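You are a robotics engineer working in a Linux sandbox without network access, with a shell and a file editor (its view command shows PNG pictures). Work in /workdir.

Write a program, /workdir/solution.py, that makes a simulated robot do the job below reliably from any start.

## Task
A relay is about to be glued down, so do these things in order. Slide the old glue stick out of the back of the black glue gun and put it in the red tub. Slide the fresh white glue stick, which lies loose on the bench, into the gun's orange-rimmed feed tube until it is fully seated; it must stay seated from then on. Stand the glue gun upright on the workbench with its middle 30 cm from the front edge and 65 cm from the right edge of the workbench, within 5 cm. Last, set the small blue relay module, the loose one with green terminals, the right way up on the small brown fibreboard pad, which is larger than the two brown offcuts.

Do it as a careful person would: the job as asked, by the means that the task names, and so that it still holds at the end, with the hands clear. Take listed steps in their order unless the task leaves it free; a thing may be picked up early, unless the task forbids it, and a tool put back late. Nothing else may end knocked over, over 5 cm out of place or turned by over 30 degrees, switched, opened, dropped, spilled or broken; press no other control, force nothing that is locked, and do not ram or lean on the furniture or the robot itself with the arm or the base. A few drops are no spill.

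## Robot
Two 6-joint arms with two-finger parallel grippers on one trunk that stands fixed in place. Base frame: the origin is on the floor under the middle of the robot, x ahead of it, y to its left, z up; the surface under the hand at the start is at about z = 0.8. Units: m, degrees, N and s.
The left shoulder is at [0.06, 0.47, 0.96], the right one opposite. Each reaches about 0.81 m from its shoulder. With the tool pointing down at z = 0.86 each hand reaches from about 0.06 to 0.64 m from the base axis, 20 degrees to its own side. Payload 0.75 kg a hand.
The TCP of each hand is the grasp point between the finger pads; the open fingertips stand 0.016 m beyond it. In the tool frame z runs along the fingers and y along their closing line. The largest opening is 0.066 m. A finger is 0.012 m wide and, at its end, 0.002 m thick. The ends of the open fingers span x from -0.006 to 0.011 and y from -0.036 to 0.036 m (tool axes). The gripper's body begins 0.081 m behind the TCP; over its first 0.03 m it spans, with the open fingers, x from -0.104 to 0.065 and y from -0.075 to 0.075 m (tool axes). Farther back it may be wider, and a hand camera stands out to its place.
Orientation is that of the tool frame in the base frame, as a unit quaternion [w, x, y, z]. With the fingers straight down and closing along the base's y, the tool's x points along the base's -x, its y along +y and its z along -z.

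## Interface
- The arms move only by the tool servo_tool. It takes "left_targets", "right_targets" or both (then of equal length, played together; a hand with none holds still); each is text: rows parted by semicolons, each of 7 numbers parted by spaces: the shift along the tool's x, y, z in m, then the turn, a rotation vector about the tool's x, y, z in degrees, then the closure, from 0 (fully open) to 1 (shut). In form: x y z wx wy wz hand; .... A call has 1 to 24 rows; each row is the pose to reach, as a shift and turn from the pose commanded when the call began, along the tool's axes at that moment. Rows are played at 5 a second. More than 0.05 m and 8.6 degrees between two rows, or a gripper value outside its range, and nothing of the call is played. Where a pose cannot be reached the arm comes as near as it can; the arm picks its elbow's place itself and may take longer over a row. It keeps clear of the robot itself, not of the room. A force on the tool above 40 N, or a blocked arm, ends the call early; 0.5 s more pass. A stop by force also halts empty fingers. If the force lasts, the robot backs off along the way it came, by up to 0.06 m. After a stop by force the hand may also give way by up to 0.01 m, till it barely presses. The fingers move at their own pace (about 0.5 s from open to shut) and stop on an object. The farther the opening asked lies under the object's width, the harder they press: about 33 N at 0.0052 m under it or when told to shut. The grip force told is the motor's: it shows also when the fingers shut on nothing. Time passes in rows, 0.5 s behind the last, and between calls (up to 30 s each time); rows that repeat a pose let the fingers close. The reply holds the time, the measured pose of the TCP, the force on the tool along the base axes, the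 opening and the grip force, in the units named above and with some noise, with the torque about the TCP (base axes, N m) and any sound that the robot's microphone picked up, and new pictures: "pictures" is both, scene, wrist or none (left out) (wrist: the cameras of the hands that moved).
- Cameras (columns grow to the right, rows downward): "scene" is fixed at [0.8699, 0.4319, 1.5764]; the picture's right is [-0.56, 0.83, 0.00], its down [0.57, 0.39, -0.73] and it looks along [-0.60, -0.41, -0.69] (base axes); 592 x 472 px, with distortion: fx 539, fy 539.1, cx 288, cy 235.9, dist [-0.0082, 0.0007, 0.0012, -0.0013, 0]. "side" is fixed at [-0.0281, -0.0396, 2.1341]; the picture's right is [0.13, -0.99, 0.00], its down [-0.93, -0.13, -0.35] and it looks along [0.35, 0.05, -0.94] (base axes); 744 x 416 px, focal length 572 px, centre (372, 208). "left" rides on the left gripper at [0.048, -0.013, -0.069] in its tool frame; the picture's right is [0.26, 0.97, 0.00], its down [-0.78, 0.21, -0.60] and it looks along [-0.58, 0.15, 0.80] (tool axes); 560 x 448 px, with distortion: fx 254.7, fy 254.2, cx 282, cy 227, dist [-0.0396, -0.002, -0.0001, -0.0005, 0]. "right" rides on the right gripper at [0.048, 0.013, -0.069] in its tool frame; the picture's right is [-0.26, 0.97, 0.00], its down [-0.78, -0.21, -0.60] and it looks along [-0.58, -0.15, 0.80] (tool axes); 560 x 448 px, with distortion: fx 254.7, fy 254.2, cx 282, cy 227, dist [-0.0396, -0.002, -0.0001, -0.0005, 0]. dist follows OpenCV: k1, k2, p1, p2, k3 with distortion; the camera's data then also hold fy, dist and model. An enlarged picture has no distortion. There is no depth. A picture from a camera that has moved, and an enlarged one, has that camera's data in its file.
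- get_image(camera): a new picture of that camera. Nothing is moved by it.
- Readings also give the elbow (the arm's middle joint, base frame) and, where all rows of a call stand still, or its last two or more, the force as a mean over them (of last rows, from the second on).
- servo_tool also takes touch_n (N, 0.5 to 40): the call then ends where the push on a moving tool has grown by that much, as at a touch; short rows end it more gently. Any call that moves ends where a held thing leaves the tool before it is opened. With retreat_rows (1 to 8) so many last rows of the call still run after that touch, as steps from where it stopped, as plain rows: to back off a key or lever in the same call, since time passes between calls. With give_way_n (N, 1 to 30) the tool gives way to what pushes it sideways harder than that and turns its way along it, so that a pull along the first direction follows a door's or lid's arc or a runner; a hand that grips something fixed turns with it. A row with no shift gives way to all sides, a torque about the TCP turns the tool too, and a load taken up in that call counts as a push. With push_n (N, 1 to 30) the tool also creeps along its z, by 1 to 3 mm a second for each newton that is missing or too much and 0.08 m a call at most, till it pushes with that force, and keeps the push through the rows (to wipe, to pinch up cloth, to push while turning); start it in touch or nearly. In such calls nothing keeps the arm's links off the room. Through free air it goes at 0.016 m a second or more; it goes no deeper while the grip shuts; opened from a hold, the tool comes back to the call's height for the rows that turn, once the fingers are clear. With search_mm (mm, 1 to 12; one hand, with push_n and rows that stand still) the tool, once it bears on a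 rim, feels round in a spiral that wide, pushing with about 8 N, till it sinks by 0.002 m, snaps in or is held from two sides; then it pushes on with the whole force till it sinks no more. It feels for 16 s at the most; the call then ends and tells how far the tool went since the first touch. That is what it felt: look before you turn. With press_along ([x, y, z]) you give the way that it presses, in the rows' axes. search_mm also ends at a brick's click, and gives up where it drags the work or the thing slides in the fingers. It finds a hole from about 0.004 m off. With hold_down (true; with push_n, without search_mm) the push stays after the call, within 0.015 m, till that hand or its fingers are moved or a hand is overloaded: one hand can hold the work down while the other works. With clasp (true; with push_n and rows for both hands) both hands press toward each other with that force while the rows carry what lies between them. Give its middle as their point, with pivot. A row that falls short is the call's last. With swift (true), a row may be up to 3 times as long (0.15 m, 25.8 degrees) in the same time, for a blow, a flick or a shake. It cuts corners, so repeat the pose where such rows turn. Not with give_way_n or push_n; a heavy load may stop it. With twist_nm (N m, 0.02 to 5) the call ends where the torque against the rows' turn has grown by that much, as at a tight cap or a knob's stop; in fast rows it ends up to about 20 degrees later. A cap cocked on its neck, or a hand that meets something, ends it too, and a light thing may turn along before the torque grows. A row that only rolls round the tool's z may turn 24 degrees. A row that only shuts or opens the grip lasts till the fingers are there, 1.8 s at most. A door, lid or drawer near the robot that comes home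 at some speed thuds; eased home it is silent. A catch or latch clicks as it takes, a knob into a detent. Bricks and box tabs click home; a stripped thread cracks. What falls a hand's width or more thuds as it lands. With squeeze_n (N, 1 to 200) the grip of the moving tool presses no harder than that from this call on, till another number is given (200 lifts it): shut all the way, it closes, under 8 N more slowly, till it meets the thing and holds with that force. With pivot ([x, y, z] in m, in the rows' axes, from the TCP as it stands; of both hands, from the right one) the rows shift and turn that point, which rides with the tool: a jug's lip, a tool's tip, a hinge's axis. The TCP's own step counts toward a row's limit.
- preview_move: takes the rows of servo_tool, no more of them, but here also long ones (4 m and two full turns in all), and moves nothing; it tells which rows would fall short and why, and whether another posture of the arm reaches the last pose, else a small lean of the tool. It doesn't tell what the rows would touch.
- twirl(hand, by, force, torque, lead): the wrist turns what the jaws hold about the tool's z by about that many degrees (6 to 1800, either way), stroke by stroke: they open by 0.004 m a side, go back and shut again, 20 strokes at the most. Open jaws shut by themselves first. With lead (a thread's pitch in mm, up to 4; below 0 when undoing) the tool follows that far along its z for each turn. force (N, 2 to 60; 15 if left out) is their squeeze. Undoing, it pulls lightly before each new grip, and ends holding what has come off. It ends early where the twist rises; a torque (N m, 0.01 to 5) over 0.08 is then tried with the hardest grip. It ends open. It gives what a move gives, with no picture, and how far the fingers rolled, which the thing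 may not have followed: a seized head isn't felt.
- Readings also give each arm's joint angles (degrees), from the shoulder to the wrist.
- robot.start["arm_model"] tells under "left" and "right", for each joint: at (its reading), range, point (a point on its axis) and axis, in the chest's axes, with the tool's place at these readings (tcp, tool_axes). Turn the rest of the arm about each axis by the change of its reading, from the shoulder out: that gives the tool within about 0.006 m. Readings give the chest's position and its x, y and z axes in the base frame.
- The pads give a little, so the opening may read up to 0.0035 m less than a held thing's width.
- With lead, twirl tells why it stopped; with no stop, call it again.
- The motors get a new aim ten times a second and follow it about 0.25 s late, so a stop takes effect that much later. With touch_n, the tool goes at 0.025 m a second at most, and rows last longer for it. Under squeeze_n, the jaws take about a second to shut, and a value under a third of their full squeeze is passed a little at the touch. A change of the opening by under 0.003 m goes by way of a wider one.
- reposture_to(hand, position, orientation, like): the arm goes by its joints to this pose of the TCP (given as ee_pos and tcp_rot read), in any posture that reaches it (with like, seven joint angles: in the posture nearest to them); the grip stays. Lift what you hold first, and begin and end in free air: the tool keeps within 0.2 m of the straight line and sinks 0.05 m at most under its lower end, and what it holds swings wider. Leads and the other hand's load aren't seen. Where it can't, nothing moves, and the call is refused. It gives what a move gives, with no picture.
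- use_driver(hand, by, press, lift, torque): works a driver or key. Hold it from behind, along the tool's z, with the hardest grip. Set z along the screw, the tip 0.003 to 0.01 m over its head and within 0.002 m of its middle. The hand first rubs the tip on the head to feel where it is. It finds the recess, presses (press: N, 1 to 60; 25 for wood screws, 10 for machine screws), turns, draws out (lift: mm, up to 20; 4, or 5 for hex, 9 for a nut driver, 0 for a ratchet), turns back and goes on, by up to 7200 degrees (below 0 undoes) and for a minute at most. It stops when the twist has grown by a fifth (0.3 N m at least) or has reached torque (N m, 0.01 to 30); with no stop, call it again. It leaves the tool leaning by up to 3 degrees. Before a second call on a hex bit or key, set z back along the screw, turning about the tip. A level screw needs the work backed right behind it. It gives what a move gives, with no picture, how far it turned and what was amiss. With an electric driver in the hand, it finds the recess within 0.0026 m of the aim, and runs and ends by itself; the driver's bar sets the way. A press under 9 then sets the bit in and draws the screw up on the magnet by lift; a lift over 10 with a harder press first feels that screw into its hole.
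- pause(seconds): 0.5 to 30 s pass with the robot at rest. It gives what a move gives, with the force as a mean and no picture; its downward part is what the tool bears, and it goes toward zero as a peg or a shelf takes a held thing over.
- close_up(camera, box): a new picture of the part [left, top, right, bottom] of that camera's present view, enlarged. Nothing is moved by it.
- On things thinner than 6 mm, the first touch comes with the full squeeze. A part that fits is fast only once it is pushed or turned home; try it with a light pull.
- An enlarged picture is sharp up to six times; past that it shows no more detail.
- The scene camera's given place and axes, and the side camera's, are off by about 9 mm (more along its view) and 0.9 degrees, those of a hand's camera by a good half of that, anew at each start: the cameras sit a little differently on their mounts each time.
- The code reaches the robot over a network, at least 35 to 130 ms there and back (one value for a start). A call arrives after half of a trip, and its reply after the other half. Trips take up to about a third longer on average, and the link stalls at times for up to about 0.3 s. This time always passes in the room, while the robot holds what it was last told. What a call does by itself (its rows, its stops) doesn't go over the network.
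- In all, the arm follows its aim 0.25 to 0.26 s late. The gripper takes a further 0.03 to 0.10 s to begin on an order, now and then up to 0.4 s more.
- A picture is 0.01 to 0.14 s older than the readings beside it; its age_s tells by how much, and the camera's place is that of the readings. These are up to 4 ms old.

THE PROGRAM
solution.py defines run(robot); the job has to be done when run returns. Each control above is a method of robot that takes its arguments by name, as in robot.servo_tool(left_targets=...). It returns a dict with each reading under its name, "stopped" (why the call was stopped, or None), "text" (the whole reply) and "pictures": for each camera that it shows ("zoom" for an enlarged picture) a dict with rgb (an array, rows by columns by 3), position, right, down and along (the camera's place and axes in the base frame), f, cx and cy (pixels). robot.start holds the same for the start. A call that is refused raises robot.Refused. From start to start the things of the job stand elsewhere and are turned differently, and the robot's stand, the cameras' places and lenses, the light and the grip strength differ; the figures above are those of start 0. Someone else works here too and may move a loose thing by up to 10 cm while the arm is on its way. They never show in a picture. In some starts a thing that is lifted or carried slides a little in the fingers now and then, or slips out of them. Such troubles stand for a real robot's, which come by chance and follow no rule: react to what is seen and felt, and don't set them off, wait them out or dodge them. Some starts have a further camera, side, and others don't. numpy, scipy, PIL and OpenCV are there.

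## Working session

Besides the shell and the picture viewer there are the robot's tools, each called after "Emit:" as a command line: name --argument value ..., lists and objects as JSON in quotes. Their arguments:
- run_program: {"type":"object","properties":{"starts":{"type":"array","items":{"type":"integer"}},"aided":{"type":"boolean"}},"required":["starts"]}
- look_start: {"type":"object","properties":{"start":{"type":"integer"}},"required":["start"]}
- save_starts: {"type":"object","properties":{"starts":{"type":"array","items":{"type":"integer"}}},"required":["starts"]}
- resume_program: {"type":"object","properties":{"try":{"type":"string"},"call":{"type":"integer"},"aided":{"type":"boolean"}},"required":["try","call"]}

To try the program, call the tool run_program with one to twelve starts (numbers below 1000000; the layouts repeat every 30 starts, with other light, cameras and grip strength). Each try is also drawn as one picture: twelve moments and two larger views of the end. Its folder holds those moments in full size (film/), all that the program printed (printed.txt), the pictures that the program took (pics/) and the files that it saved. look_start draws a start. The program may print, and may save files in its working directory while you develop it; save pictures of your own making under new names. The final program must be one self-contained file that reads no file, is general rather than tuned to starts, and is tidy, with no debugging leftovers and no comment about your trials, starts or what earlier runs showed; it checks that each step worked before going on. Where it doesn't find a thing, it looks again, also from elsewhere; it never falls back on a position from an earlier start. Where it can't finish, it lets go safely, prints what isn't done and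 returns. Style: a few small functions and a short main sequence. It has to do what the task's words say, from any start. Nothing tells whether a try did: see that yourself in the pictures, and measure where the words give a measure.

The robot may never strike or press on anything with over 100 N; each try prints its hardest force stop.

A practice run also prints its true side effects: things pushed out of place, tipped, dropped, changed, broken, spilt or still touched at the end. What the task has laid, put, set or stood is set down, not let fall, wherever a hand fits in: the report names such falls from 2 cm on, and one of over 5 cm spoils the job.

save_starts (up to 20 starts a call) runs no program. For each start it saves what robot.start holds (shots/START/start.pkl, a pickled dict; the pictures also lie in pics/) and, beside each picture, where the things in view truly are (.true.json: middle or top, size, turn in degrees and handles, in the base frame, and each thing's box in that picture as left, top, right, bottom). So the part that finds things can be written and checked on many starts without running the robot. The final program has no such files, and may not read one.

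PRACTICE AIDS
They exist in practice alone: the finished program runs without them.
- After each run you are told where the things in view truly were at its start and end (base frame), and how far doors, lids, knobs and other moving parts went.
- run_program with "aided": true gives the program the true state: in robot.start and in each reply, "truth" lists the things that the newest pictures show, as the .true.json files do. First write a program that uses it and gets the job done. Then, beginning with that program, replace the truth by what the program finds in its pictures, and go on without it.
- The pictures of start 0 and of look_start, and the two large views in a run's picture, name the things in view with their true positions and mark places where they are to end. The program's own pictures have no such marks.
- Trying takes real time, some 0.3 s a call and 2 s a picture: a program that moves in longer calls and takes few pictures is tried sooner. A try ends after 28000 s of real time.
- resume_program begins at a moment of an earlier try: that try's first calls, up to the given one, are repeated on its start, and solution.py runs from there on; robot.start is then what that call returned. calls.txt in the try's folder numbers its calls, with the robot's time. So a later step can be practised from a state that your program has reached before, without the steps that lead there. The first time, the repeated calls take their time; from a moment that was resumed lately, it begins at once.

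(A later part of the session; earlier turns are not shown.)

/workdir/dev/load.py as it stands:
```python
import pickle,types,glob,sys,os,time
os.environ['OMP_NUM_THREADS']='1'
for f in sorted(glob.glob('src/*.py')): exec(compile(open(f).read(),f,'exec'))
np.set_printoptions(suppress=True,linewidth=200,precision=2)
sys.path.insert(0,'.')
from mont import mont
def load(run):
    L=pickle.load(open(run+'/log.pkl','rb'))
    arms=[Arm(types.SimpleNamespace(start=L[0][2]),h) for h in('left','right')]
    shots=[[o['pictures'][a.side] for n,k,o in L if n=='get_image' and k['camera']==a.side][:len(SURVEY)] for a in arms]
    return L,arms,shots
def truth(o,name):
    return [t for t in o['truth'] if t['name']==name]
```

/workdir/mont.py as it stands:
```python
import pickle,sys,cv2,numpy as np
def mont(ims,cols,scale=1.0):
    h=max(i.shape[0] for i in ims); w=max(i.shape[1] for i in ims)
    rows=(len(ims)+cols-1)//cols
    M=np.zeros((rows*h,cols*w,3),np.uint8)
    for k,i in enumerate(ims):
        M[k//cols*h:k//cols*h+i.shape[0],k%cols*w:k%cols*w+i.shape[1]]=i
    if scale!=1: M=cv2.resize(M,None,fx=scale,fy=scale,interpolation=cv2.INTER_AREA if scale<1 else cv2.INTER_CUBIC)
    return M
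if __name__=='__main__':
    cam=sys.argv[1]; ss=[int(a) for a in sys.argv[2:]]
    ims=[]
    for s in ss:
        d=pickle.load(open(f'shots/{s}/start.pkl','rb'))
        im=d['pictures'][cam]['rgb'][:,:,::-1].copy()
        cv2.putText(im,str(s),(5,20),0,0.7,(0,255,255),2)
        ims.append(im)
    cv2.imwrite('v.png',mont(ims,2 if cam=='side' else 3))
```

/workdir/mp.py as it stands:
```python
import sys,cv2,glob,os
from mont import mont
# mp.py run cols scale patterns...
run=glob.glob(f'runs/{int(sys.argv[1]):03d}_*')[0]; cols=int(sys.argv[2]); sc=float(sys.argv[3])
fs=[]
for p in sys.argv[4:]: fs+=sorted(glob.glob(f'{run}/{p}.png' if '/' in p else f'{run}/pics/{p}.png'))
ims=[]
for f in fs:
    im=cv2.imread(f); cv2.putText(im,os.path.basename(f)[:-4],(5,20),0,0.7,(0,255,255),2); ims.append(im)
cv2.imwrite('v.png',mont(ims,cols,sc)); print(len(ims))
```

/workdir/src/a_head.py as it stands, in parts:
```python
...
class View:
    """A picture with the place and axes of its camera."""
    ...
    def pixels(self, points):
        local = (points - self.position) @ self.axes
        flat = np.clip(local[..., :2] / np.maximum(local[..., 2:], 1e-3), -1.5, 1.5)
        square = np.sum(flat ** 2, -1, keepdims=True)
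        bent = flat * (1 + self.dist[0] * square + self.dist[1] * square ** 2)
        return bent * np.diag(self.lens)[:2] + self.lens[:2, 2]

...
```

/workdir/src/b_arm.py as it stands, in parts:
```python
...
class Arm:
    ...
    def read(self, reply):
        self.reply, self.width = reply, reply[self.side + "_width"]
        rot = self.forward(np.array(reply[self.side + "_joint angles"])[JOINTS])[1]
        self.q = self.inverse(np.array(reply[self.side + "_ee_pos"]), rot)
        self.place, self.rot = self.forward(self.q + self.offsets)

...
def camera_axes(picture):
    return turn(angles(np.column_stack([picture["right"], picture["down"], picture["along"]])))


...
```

View /workdir/v.png

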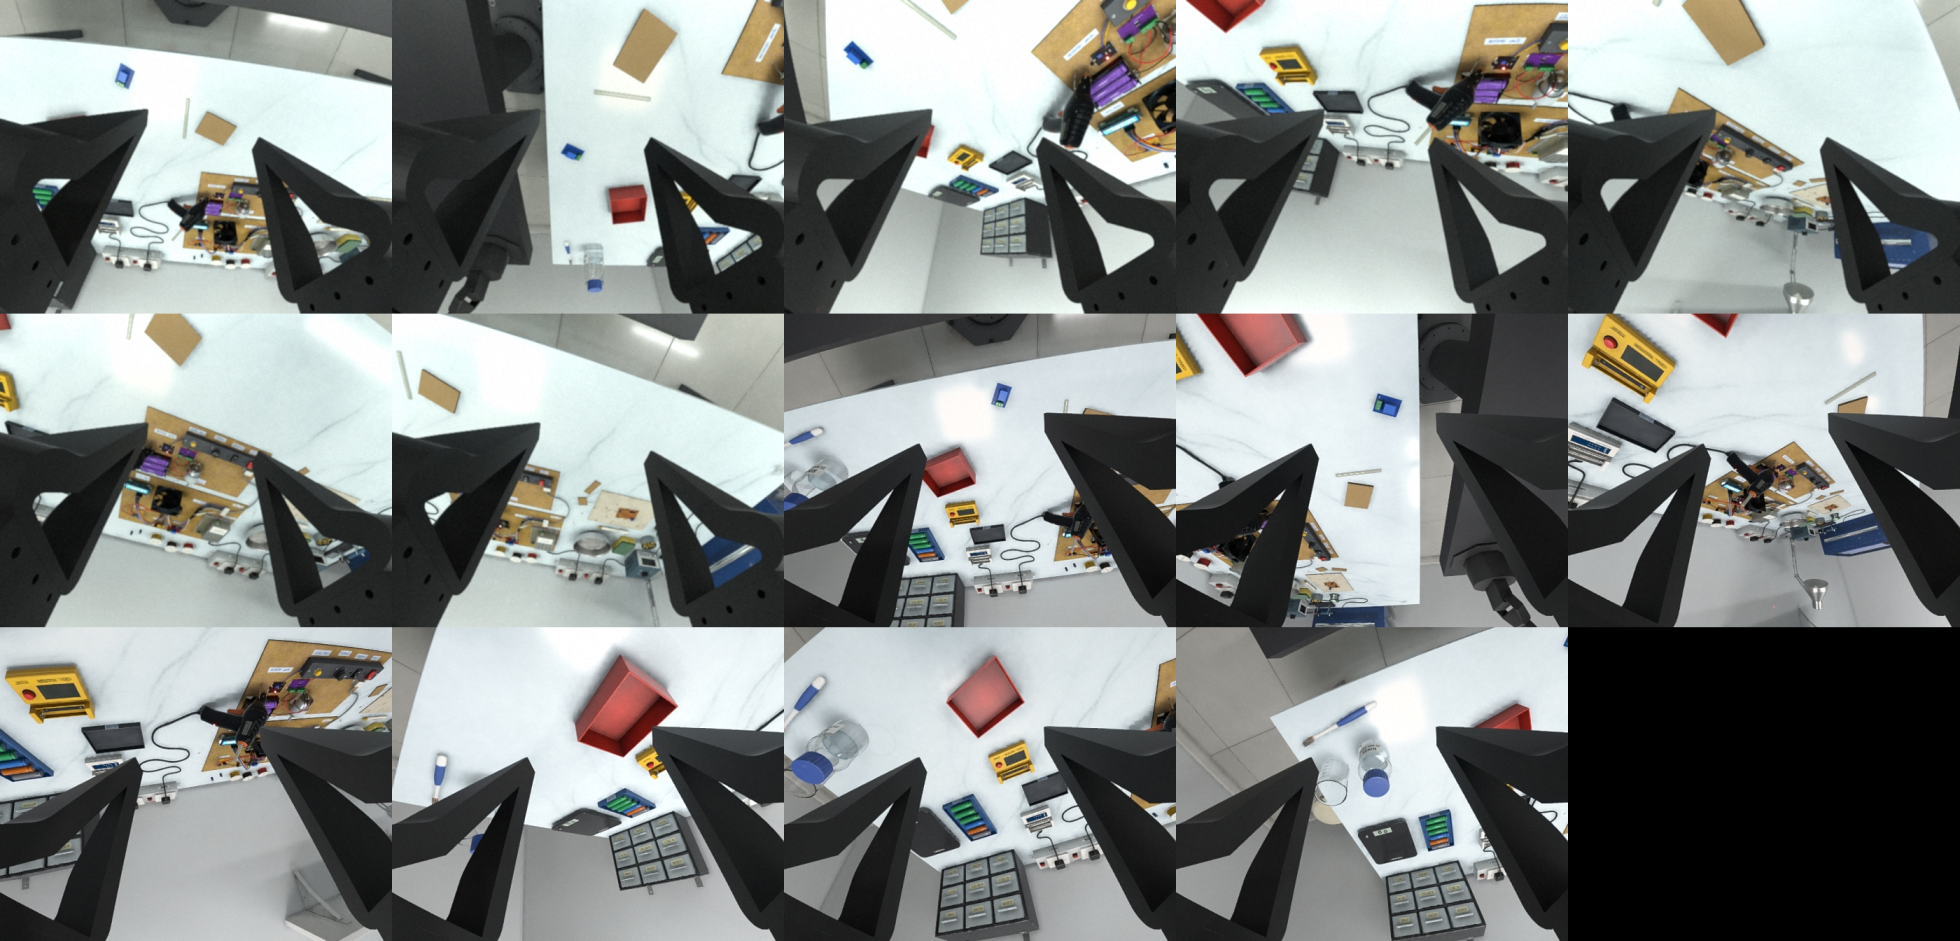

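```bash
cd /workdir && python mp.py 7 4 0.85 '*zoom'; python - <<'E'
import json,glob
for s in range(30):
    th={}
    for f in sorted(glob.glob(f'shots/{s}/pics/*.true.json')):
        for t in json.load(open(f))['things']:
            k=t['name']
            if k=='hot glue stick': k+= 'old' if t['tilt']>10 else 'new'
            th[k]=t
    g=th['glue gun']['centre']
    f=lambda k:"(%.2f,%5.2f,%4d)"%(*th[k]['centre'][:2],th[k]['yaw']) if k in th else None
    print("%2d"%s,"goal(%.2f,%5.2f)"%(g[0]-.109,g[1]-.131),'stick',f('hot glue sticknew'),'tub',f('spent cell tub'),'relay',f('relay module'),'pad',f('fibreboard mounting pad'))
E
```

```text
7
 0 goal(0.51, 0.02) stick (0.47, 0.11,-130) tub (0.35,-0.23,  10) relay (0.27,-0.08, 162) pad (0.34, 0.29, -96)
 1 goal(0.56,-0.03) stick (0.36, 0.06, -22) tub (0.47,-0.23, 106) relay (0.36,-0.14, 164) pad (0.44, 0.21, 158)
 2 goal(0.51,-0.08) stick (0.31,-0.02, 147) tub (0.31,-0.34,-142) relay (0.30,-0.15,-106) pad (0.42, 0.19,  91)
 3 goal(0.51,-0.03) stick (0.52, 0.05,-124) tub (0.45,-0.25, -70) relay (0.28,-0.06,-156) pad (0.37, 0.27,  52)
 4 goal(0.51,-0.03) stick (0.46, 0.03, -44) tub (0.36,-0.15,-176) relay (0.30, 0.08, 143) pad (0.42, 0.15,-150)
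 5 goal(0.51, 0.02) stick (0.42,-0.01, 135) tub (0.40,-0.17,  87) relay (0.35, 0.10, -73) pad (0.38, 0.27,  55)
 6 goal(0.56, 0.02) stick (0.44, 0.08,  44) tub (0.51,-0.15,-177) relay (0.37,-0.09, -79) pad (0.38, 0.23,  -8)
 7 goal(0.51,-0.08) stick (0.42,-0.05, -50) tub (0.44,-0.34, -45) relay (0.25,-0.02, 116) pad (0.31, 0.22,-116)
 8 goal(0.51,-0.08) stick (0.46,-0.04, 113) tub (0.31,-0.30, -92) relay (0.37, 0.04, -67) pad (0.42, 0.19, -90)
 9 goal(0.56,-0.03) stick (0.39, 0.07, 179) tub (0.47,-0.21, 104) relay (0.31,-0.06,  65) pad (0.41, 0.14,-111)
10 goal(0.56,-0.03) stick (0.46,-0.02, -97) tub (0.49,-0.23, 136) relay (0.33, 0.04, -12) pad (0.40, 0.22, 151)
11 goal(0.51,-0.08) stick (0.43,-0.12, -22) tub (0.30,-0.24, -66) relay (0.35,-0.02,-178) pad (0.42, 0.11,-112)
12 goal(0.51,-0.03) stick (0.32, 0.00, 173) tub (0.37,-0.21,  32) relay (0.31, 0.07,  43) pad (0.35, 0.27,  30)
13 goal(0.51,-0.03) stick (0.32,-0.03, -80) tub (0.43,-0.22,  27) relay (0.37,-0.08, -11) pad (0.42, 0.24,  13)
14 goal(0.56, 0.02) stick (0.38, 0.04, 174) tub (0.45,-0.17,  71) relay (0.29, 0.03,  72) pad (0.36, 0.31,-113)
15 goal(0.51,-0.03) stick (0.33, 0.01,  84) tub (0.41,-0.21,  25) relay (0.28, 0.03,  29) pad (0.35, 0.18,  32)
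16 goal(0.51, 0.02) stick (0.46, 0.02, -81) tub (0.40,-0.21, 121) relay (0.38, 0.10, -23) pad (0.42, 0.28, -97)
17 goal(0.51,-0.08) stick (0.43, 0.02, -88) tub (0.38,-0.31, -98) relay (0.42,-0.14,-129) pad (0.44, 0.21, -91)
18 goal(0.56,-0.03) stick (0.44,-0.04,  76) tub (0.34,-0.21,  95) relay (0.37, 0.01, -74) pad (0.41, 0.17,  19)
19 goal(0.51,-0.03) stick (0.33, 0.02, -19) tub (0.44,-0.20,-134) relay (0.33,-0.10,  26) pad (0.37, 0.22, -45)
20 goal(0.51,-0.03) stick (0.52, 0.00, -88) tub (0.43,-0.33, -69) relay (0.24,-0.04,  45) pad (0.35, 0.22,  56)
21 goal(0.56,-0.03) stick (0.56, 0.03,-147) tub (0.36,-0.16, -31) relay (0.33, 0.05,  28) pad (0.47, 0.19, -22)
22 goal(0.51,-0.03) stick (0.43,-0.09,  76) tub (0.44,-0.28, -85) relay (0.30,-0.13, 155) pad (0.39, 0.20,-101)
23 goal(0.56, 0.02) stick (0.33, 0.09, -62) tub (0.50,-0.23,-159) relay (0.34,-0.01,  42) pad (0.45, 0.24,  43)
24 goal(0.51, 0.02) stick (0.43,-0.01,   1) tub (0.42,-0.23,  56) relay (0.34,-0.12,-148) pad (0.39, 0.23, -79)
25 goal(0.51,-0.03) stick (0.41,-0.03,-166) tub (0.37,-0.24,-167) relay (0.34, 0.09,   9) pad (0.42, 0.27,-121)
26 goal(0.51,-0.03) stick (0.51, 0.01, 135) tub (0.28,-0.16,  40) relay (0.34,-0.04, 160) pad (0.42, 0.22,  91)
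27 goal(0.51,-0.08) stick (0.37,-0.12,  89) tub (0.36,-0.26,   0) relay (0.28,-0.15, -95) pad (0.36, 0.04, -78)
28 goal(0.51, 0.02) stick (0.48, 0.08,-168) tub (0.37,-0.12, -42) relay (0.29, 0.04, 115) pad (0.39, 0.31,   0)
29 goal(0.51,-0.03) stick (0.41,-0.10,  83) tub (0.28,-0.20, -75) relay (0.26, 0.04, 101) pad (0.28, 0.13, -97)
```

View /workdir/v.png

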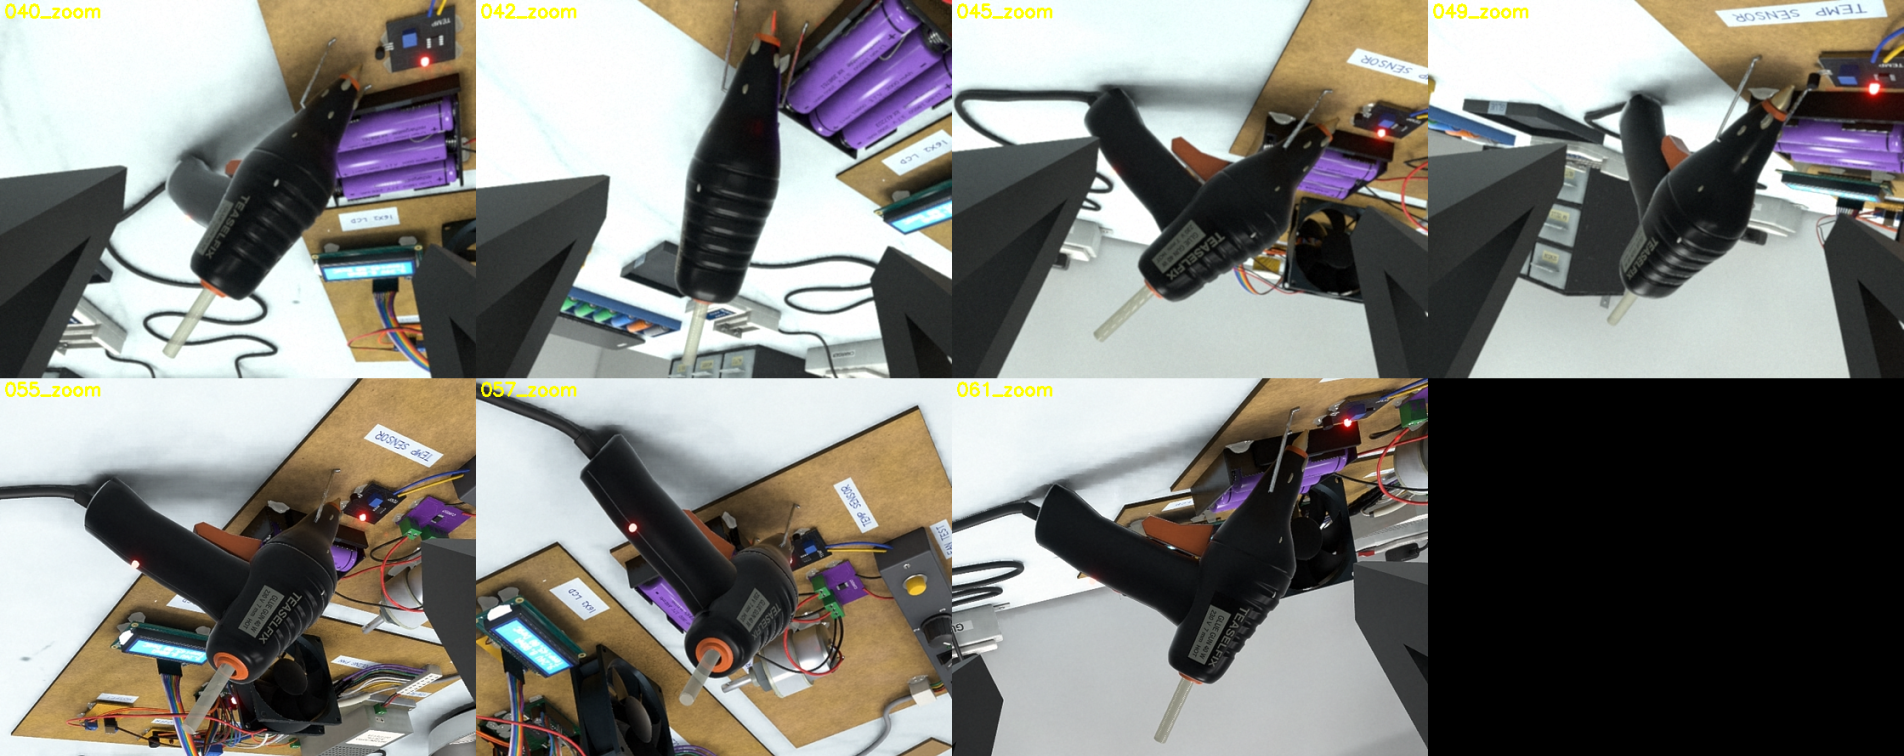

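```bash
cd /workdir && python - <<'E'
exec(open('dev/load.py').read())
L,arms,shots=load('runs/007_start9')
print(arms[0].limits, arms[1].limits, arms[0].shoulder, arms[0].told_mount)
print(L[3][2]['text'][:900]); print(L[3][2].keys())
print([ (t['name'],t.get('centre'),t.get('size')) for t in L[0][2]['truth']])
ims=[]
for s in (1,4,5,10,12,16):
    d=pickle.load(open(f'shots/{s}/start.pkl','rb')); p=d['pictures']['scene']
    v=View(p,np.array(p['position']),camera_axes(p)); c=v.pixels(np.array(d['right_ee_pos'])+[0,0,0.06]).astype(int)
    im=cv2.getRectSubPix(p['rgb'],(160,130),tuple(map(float,c)))[:,:,::-1]
    ims.append((255*(im/255.)**0.5).astype(np.uint8))
cv2.imwrite('v.png',mont(ims,3,3.5))
E
```

```text
[[-175. -104.    2. -175. -105. -175.]
 [ 175.   70.  178.  175.  126.  175.]] [[-175. -104.    2. -175. -105. -175.]
 [ 175.   70.  178.  175.  126.  175.]] [0.06 0.47 0.96] (array([ 0.05, -0.01, -0.07]), array([[ 0.26, -0.77, -0.58],
       [ 0.97,  0.21,  0.15],
       [ 0.  , -0.6 ,  0.8 ]]))
clock: 9.7
left_ee_pos: [0.2668, 0.1041, 1.1052]
left_tcp_rot: [0.005, 0.086, 0.996, -0.005]
left_wrist_force: [-8.1, 16.1, -10.1]
left_mean force: [-8.32, 15.04, -10.27]
left_ft_torque: [0.12, 0.05, -0.03]
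left_width: 0.066
left_finger_force: 0.1
left_joint angles: [60.6, 13.0, 0.0, 64.3, -0.1, 102.1, 50.6]
left_elbow: [0.122, 0.361, 1.2391]
right_ee_pos: [0.2711, -0.4611, 1.1208]
right_tcp_rot: [0.005, 0.002, 1.0, 0.007]
right_wrist_force: [9.5, 2.4, 3.4]
right_mean force: [8.63, 1.54, 4.47]
right_ft_torque: [-0.09, -0.34, -0.08]
right_width: 0.066
right_finger_force: 0.0
right_joint angles: [1.6, -27.0, 0.0, 104.2, 0.8, 102.3, 2.1]
right_elbow: [-0.0229, -0.472, 1.2539]
left joints allow a turn about the tool's z of: [220.0, -120.0]
chest position: [-0.0001, 0.0001, 0.96]
chest axes: [[1.0, 0.0, 0.0], [0.0, 1.0, 0.0], [0.0, 0.0, 1.0]]
dict_keys(['stopped', 'text', 'clock', 'left_ee_pos', 'left_tcp_rot', 'left_wrist_force', 'left_mean force', 'left_ft_torque', 'left_width', 'left_finger_force', 'left_joint angles', 'left_elbow', 'right_ee_pos', 'right_tcp_rot', 'right_wrist_force', 'right_mean force', 'right_ft_torque', 'right_width', 'right_finger_force', 'right_joint angles', 'right_elbow', "left joints allow a turn about the tool's z of", 'chest position', 'chest axes', 'truth', 'pictures'])
[('hot glue stick', [0.671, 0.096, 0.904], [0.1, 0.007, 0.007]), ('spent cell tub', [0.469, -0.211, 0.82], [0.11, 0.09, 0.04]), ('hot glue stick', [0.393, 0.071, 0.804], [0.1, 0.007, 0.007]), ('glue gun feed tube', None, [0.009, 0.009]), ('glue gun', [0.669, 0.101, 0.86], [0.146, 0.043, 0.119]), ('workbench', [0.72, 0.21, 0.4], [1.78, 0.92, 0.8]), ('relay module', [0.314, -0.061, 0.808], [0.03, 0.042, 0.017]), ('fibreboard mounting pad', [0.409, 0.143, 0.803], [0.08, 0.06, 0.006]), ('test button', [0.616, -0.239, 0.823], None), ('fan test button', [0.588, 0.248, 0.825], None), ('cell tester', [0.63, -0.21, 0.815], [0.09, 0.081, 0.03]), ('speed dial', [0.588, 0.305, 0.829], None), ('cap',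 [0.415, -0.5, 0.929], [0.047, 0.047, 0.026]), ('tester bay spring', [0.655, -0.242, 0.822], None), ('charge switch', [0.588, 0.355, 0.824], None), ('red motor wire', [0.657, 0.243, 0.838], None)]
```

View /workdir/v.png

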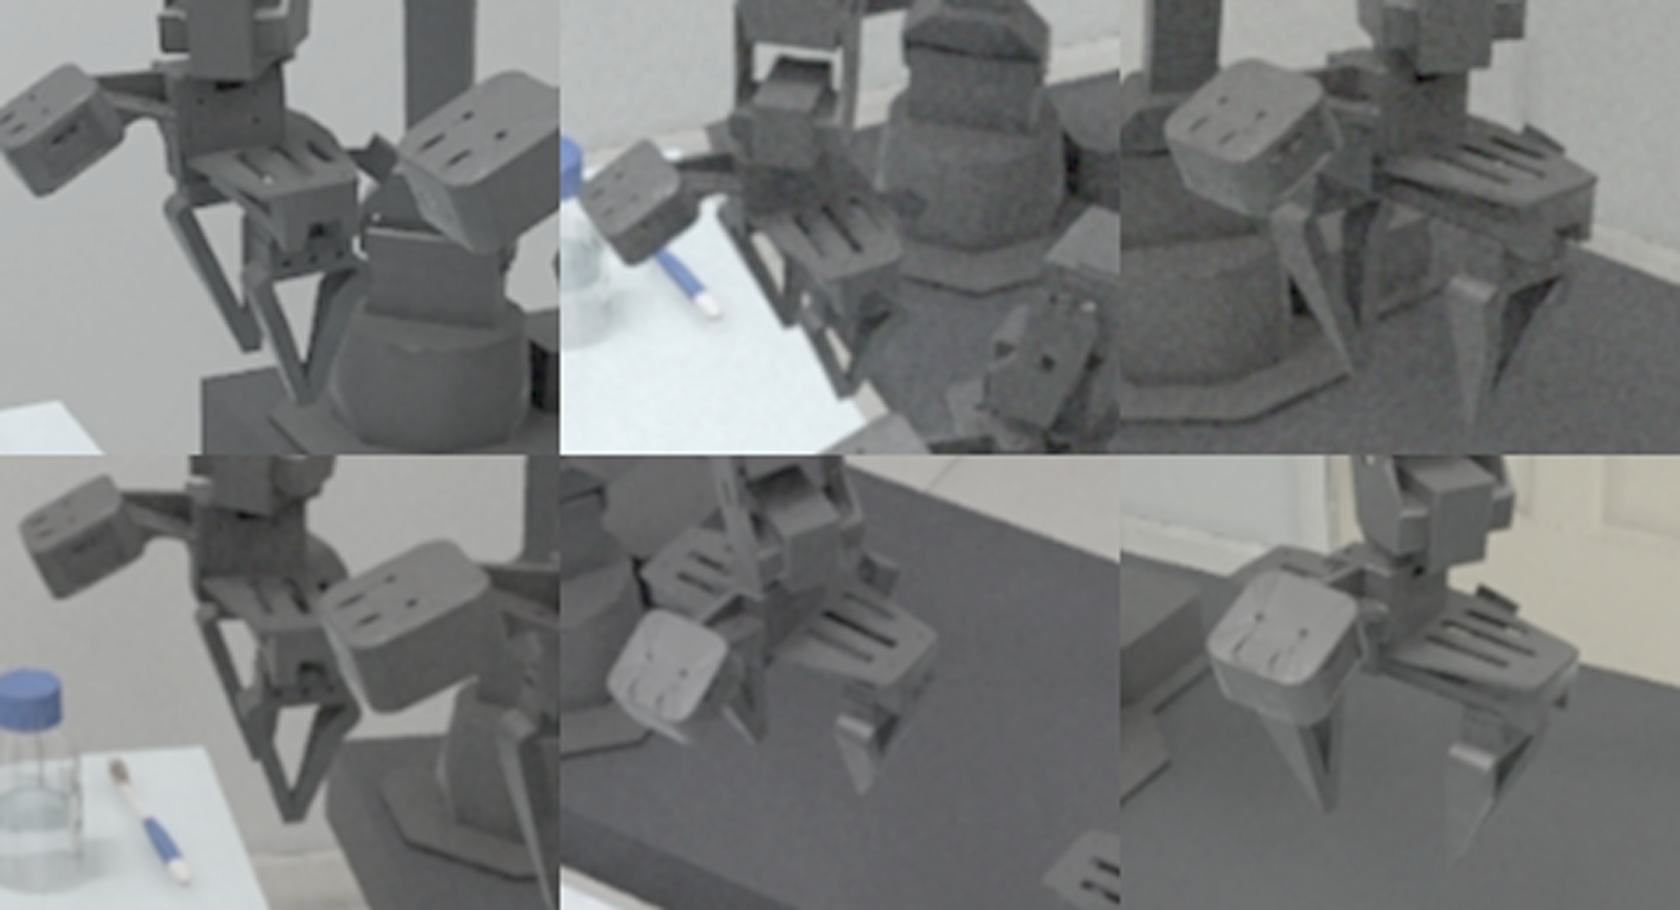

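```bash
cd /workdir && python dev/t_gun.py
```

```text
783 2.3710196018218994
end [-35.11  -0.99 142.6 ]
ring [-11.69  -1.34 114.38]
led [-52.33   1.38  53.73]
collar [63.2  -5.04 16.57]
butt [-67.57   0.02   7.53]
foot [64.18 12.84  4.14]
110.47185116137459 -52.52471354511456 0.12324054743468972 0.036668909229987334
true end [-36.85   0.14 142.86]
```

View /workdir/v.png

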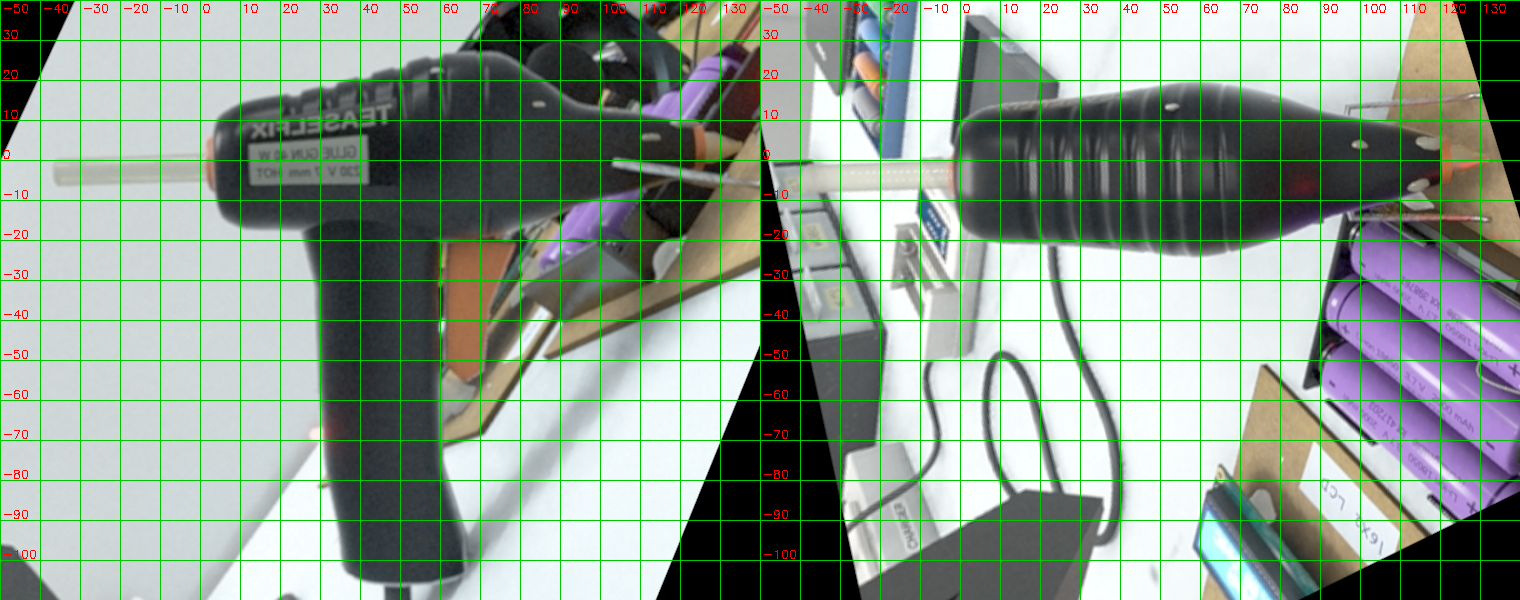

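```bash
cd /workdir && cat > dev/t_col.py <<'E'
exec(open('dev/load.py').read())
import json
rows={k:[] for k in ('relay module','hot glue stick','fibreboard mounting pad','spent cell tub')}
for s in range(30):
    d=pickle.load(open(f'shots/{s}/start.pkl','rb'))
    for cam in('left','right'):
        rgb=d['pictures'][cam]['rgb']; px=rgb.reshape(-1,3); g=px.sum(1); white=np.median(px[g>np.percentile(g,70)],0)
        out=f'{s:2d} {cam[0]} white {white}'
        for t in json.load(open(f'shots/{s}/pics/000_{cam}.true.json'))['things']:
            if t['name'] in rows and t['tilt']<10:
                b=t['box']; c=((b[0]+b[2])/2,(b[1]+b[3])/2)
                im=cv2.getRectSubPix(rgb,(48,48),c); 
                if im.mean()>0.3*white.mean() and im.min(2).min()>=0: rows[t['name']].append(im[:,:,::-1])
                if t['name'][0] in 'fs' and im.mean()>0.25*white.mean():
                    col=np.median(im[20:28,20:28].reshape(-1,3),0)/white; out+=f" {t['name'][-3:]} {cv2.cvtColor(np.float32([[col]]),cv2.COLOR_RGB2HSV)[0,0]}"
        out+=f' finger {np.median(rgb[400:440,20:60].reshape(-1,3),0).mean()/white.mean():.2f}'
        if s%2==0: print(out)
cv2.imwrite('v.png',mont(sum([(r+[r[0]*0]*40)[:40] for r in rows.values()],[]),20,2))
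E
python dev/t_col.py
```

```text
 0 l white [173. 194. 206.] tub [1.88 0.43 0.47] pad [31.35  0.48  0.69] finger 0.14Traceback (most recent call last):
  File "/workdir/dev/t_col.py", line 11, in <module>
    b=t['box']; c=((b[0]+b[2])/2,(b[1]+b[3])/2)
      ~^^^^^^^
KeyError: 'box'
```

View /workdir/v.png

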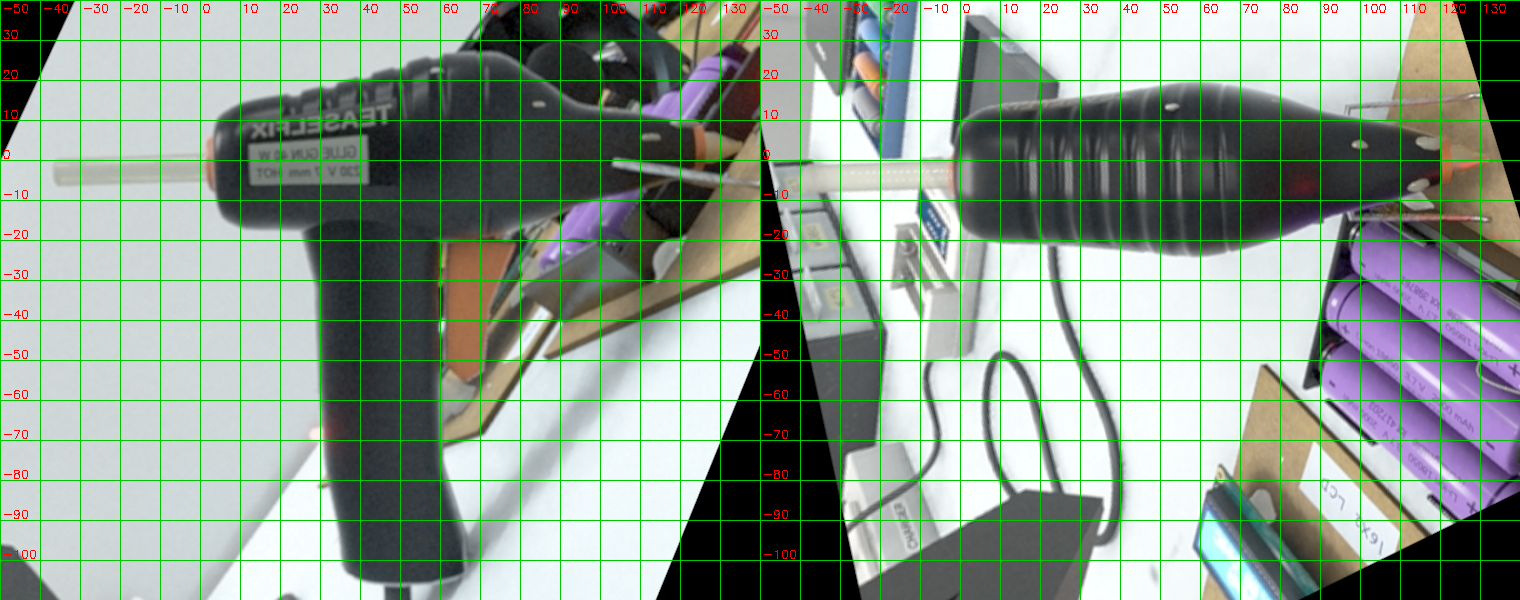

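```bash
cd /workdir && sed -i "s/if t\['name'\] in rows and t\['tilt'\]<10:/if t['name'] in rows and t['tilt']<10 and 'box' in t:/" dev/t_col.py && python dev/t_col.py
```

```text
 0 l white [173. 194. 206.] tub [1.88 0.43 0.47] pad [31.35  0.48  0.69] finger 0.14
 0 r white [188. 210. 226.] tub [3.58 0.65 0.81] pad [34.97  0.4   0.3 ] finger 0.12
 2 l white [220. 232. 238.] pad [30.7   0.47  0.7 ] finger 0.15
 2 r white [201. 211. 214.] tub [4.29 0.68 0.86] pad [30.8   0.48  0.72] finger 0.12
 4 l white [201. 221. 225.] tub [4.12 0.62 0.63] pad [30.64  0.47  0.75] finger 0.14
 4 r white [214. 232. 239.] tub [3.16 0.48 0.92] pad [30.75  0.47  0.76] finger 0.55
 6 l white [145. 161. 165.] tub [357.47   0.13   0.46] pad [30.16  0.49  0.7 ] finger 0.05
 6 r white [206. 218. 220.] tub [4.63 0.64 0.8 ] pad [30.88  0.47  0.72] finger 0.13
 8 l white [196. 208. 217.] pad [31.13  0.48  0.72] finger 0.15
 8 r white [200. 215. 227.] tub [3.76 0.65 0.86] pad [31.16  0.47  0.72] finger 0.13
10 l white [186. 202. 197.] tub [5.11 0.69 0.75] pad [31.44  0.48  0.73] finger 0.06
10 r white [152. 160. 160.] tub [4.15 0.64 0.85] pad [28.06  0.33  0.33] finger 0.54
12 l white [213. 224. 234.] tub [325.61   0.01   0.85] pad [30.91  0.47  0.68] finger 0.13
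12 r white [201. 216. 230.] tub [3.23 0.55 0.9 ] pad [30.81  0.46  0.7 ] finger 0.13
14 l white [219. 233. 239.] tub [4.13 0.7  0.85] pad [31.98  0.45  0.74] finger 0.13
14 r white [201. 208. 215.] tub [4.12 0.6  0.86] pad [165.77   0.02   0.94] finger 0.11
16 l white [228. 239. 235.] pad [32.05  0.47  0.72] finger 0.14
16 r white [192. 211. 211.] tub [3.99 0.66 0.86] pad [267.5    0.     0.86] finger 0.12
18 l white [170. 182. 182.] tub [336.55   0.02   0.59] pad [30.7   0.48  0.71] finger 0.17
18 r white [190. 204. 202.] tub [4.3  0.56 0.88] pad [30.79  0.48  0.74] finger 0.11
20 l white [179. 186. 189.] finger 0.10
20 r white [176. 189. 196.] pad [31.25  0.48  0.68] finger 0.57
22 l white [214. 228. 228.] tub [4.13 0.59 0.54] pad [33.13  0.46  0.72] finger 0.15
22 r white [204. 211. 212.] tub [344.73   0.03   0.18] pad [32.28  0.48  0.71] finger 0.12
24 l white [160. 178. 185.] finger 0.05
24 r white [175. 200. 209.] tub [4.47 0.22 0.26] pad [31.32  0.47  0.7 ] finger 0.12
26 l white [153. 168. 168.] tub [3.34 0.54 0.7 ] pad [30.45  0.48  0.71] finger 0.04
26 r white [177. 191. 188.] tub [4.18 0.57 0.9 ] pad [31.03  0.48  0.69] finger 0.12
28 l white [169. 196. 208.] tub [4.34 0.67 0.83] pad [30.35  0.48  0.73] finger 0.15
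28 r white [172. 192. 203.] tub [4.17 0.49 0.97] pad [67.83  0.    0.99] finger 0.11
```

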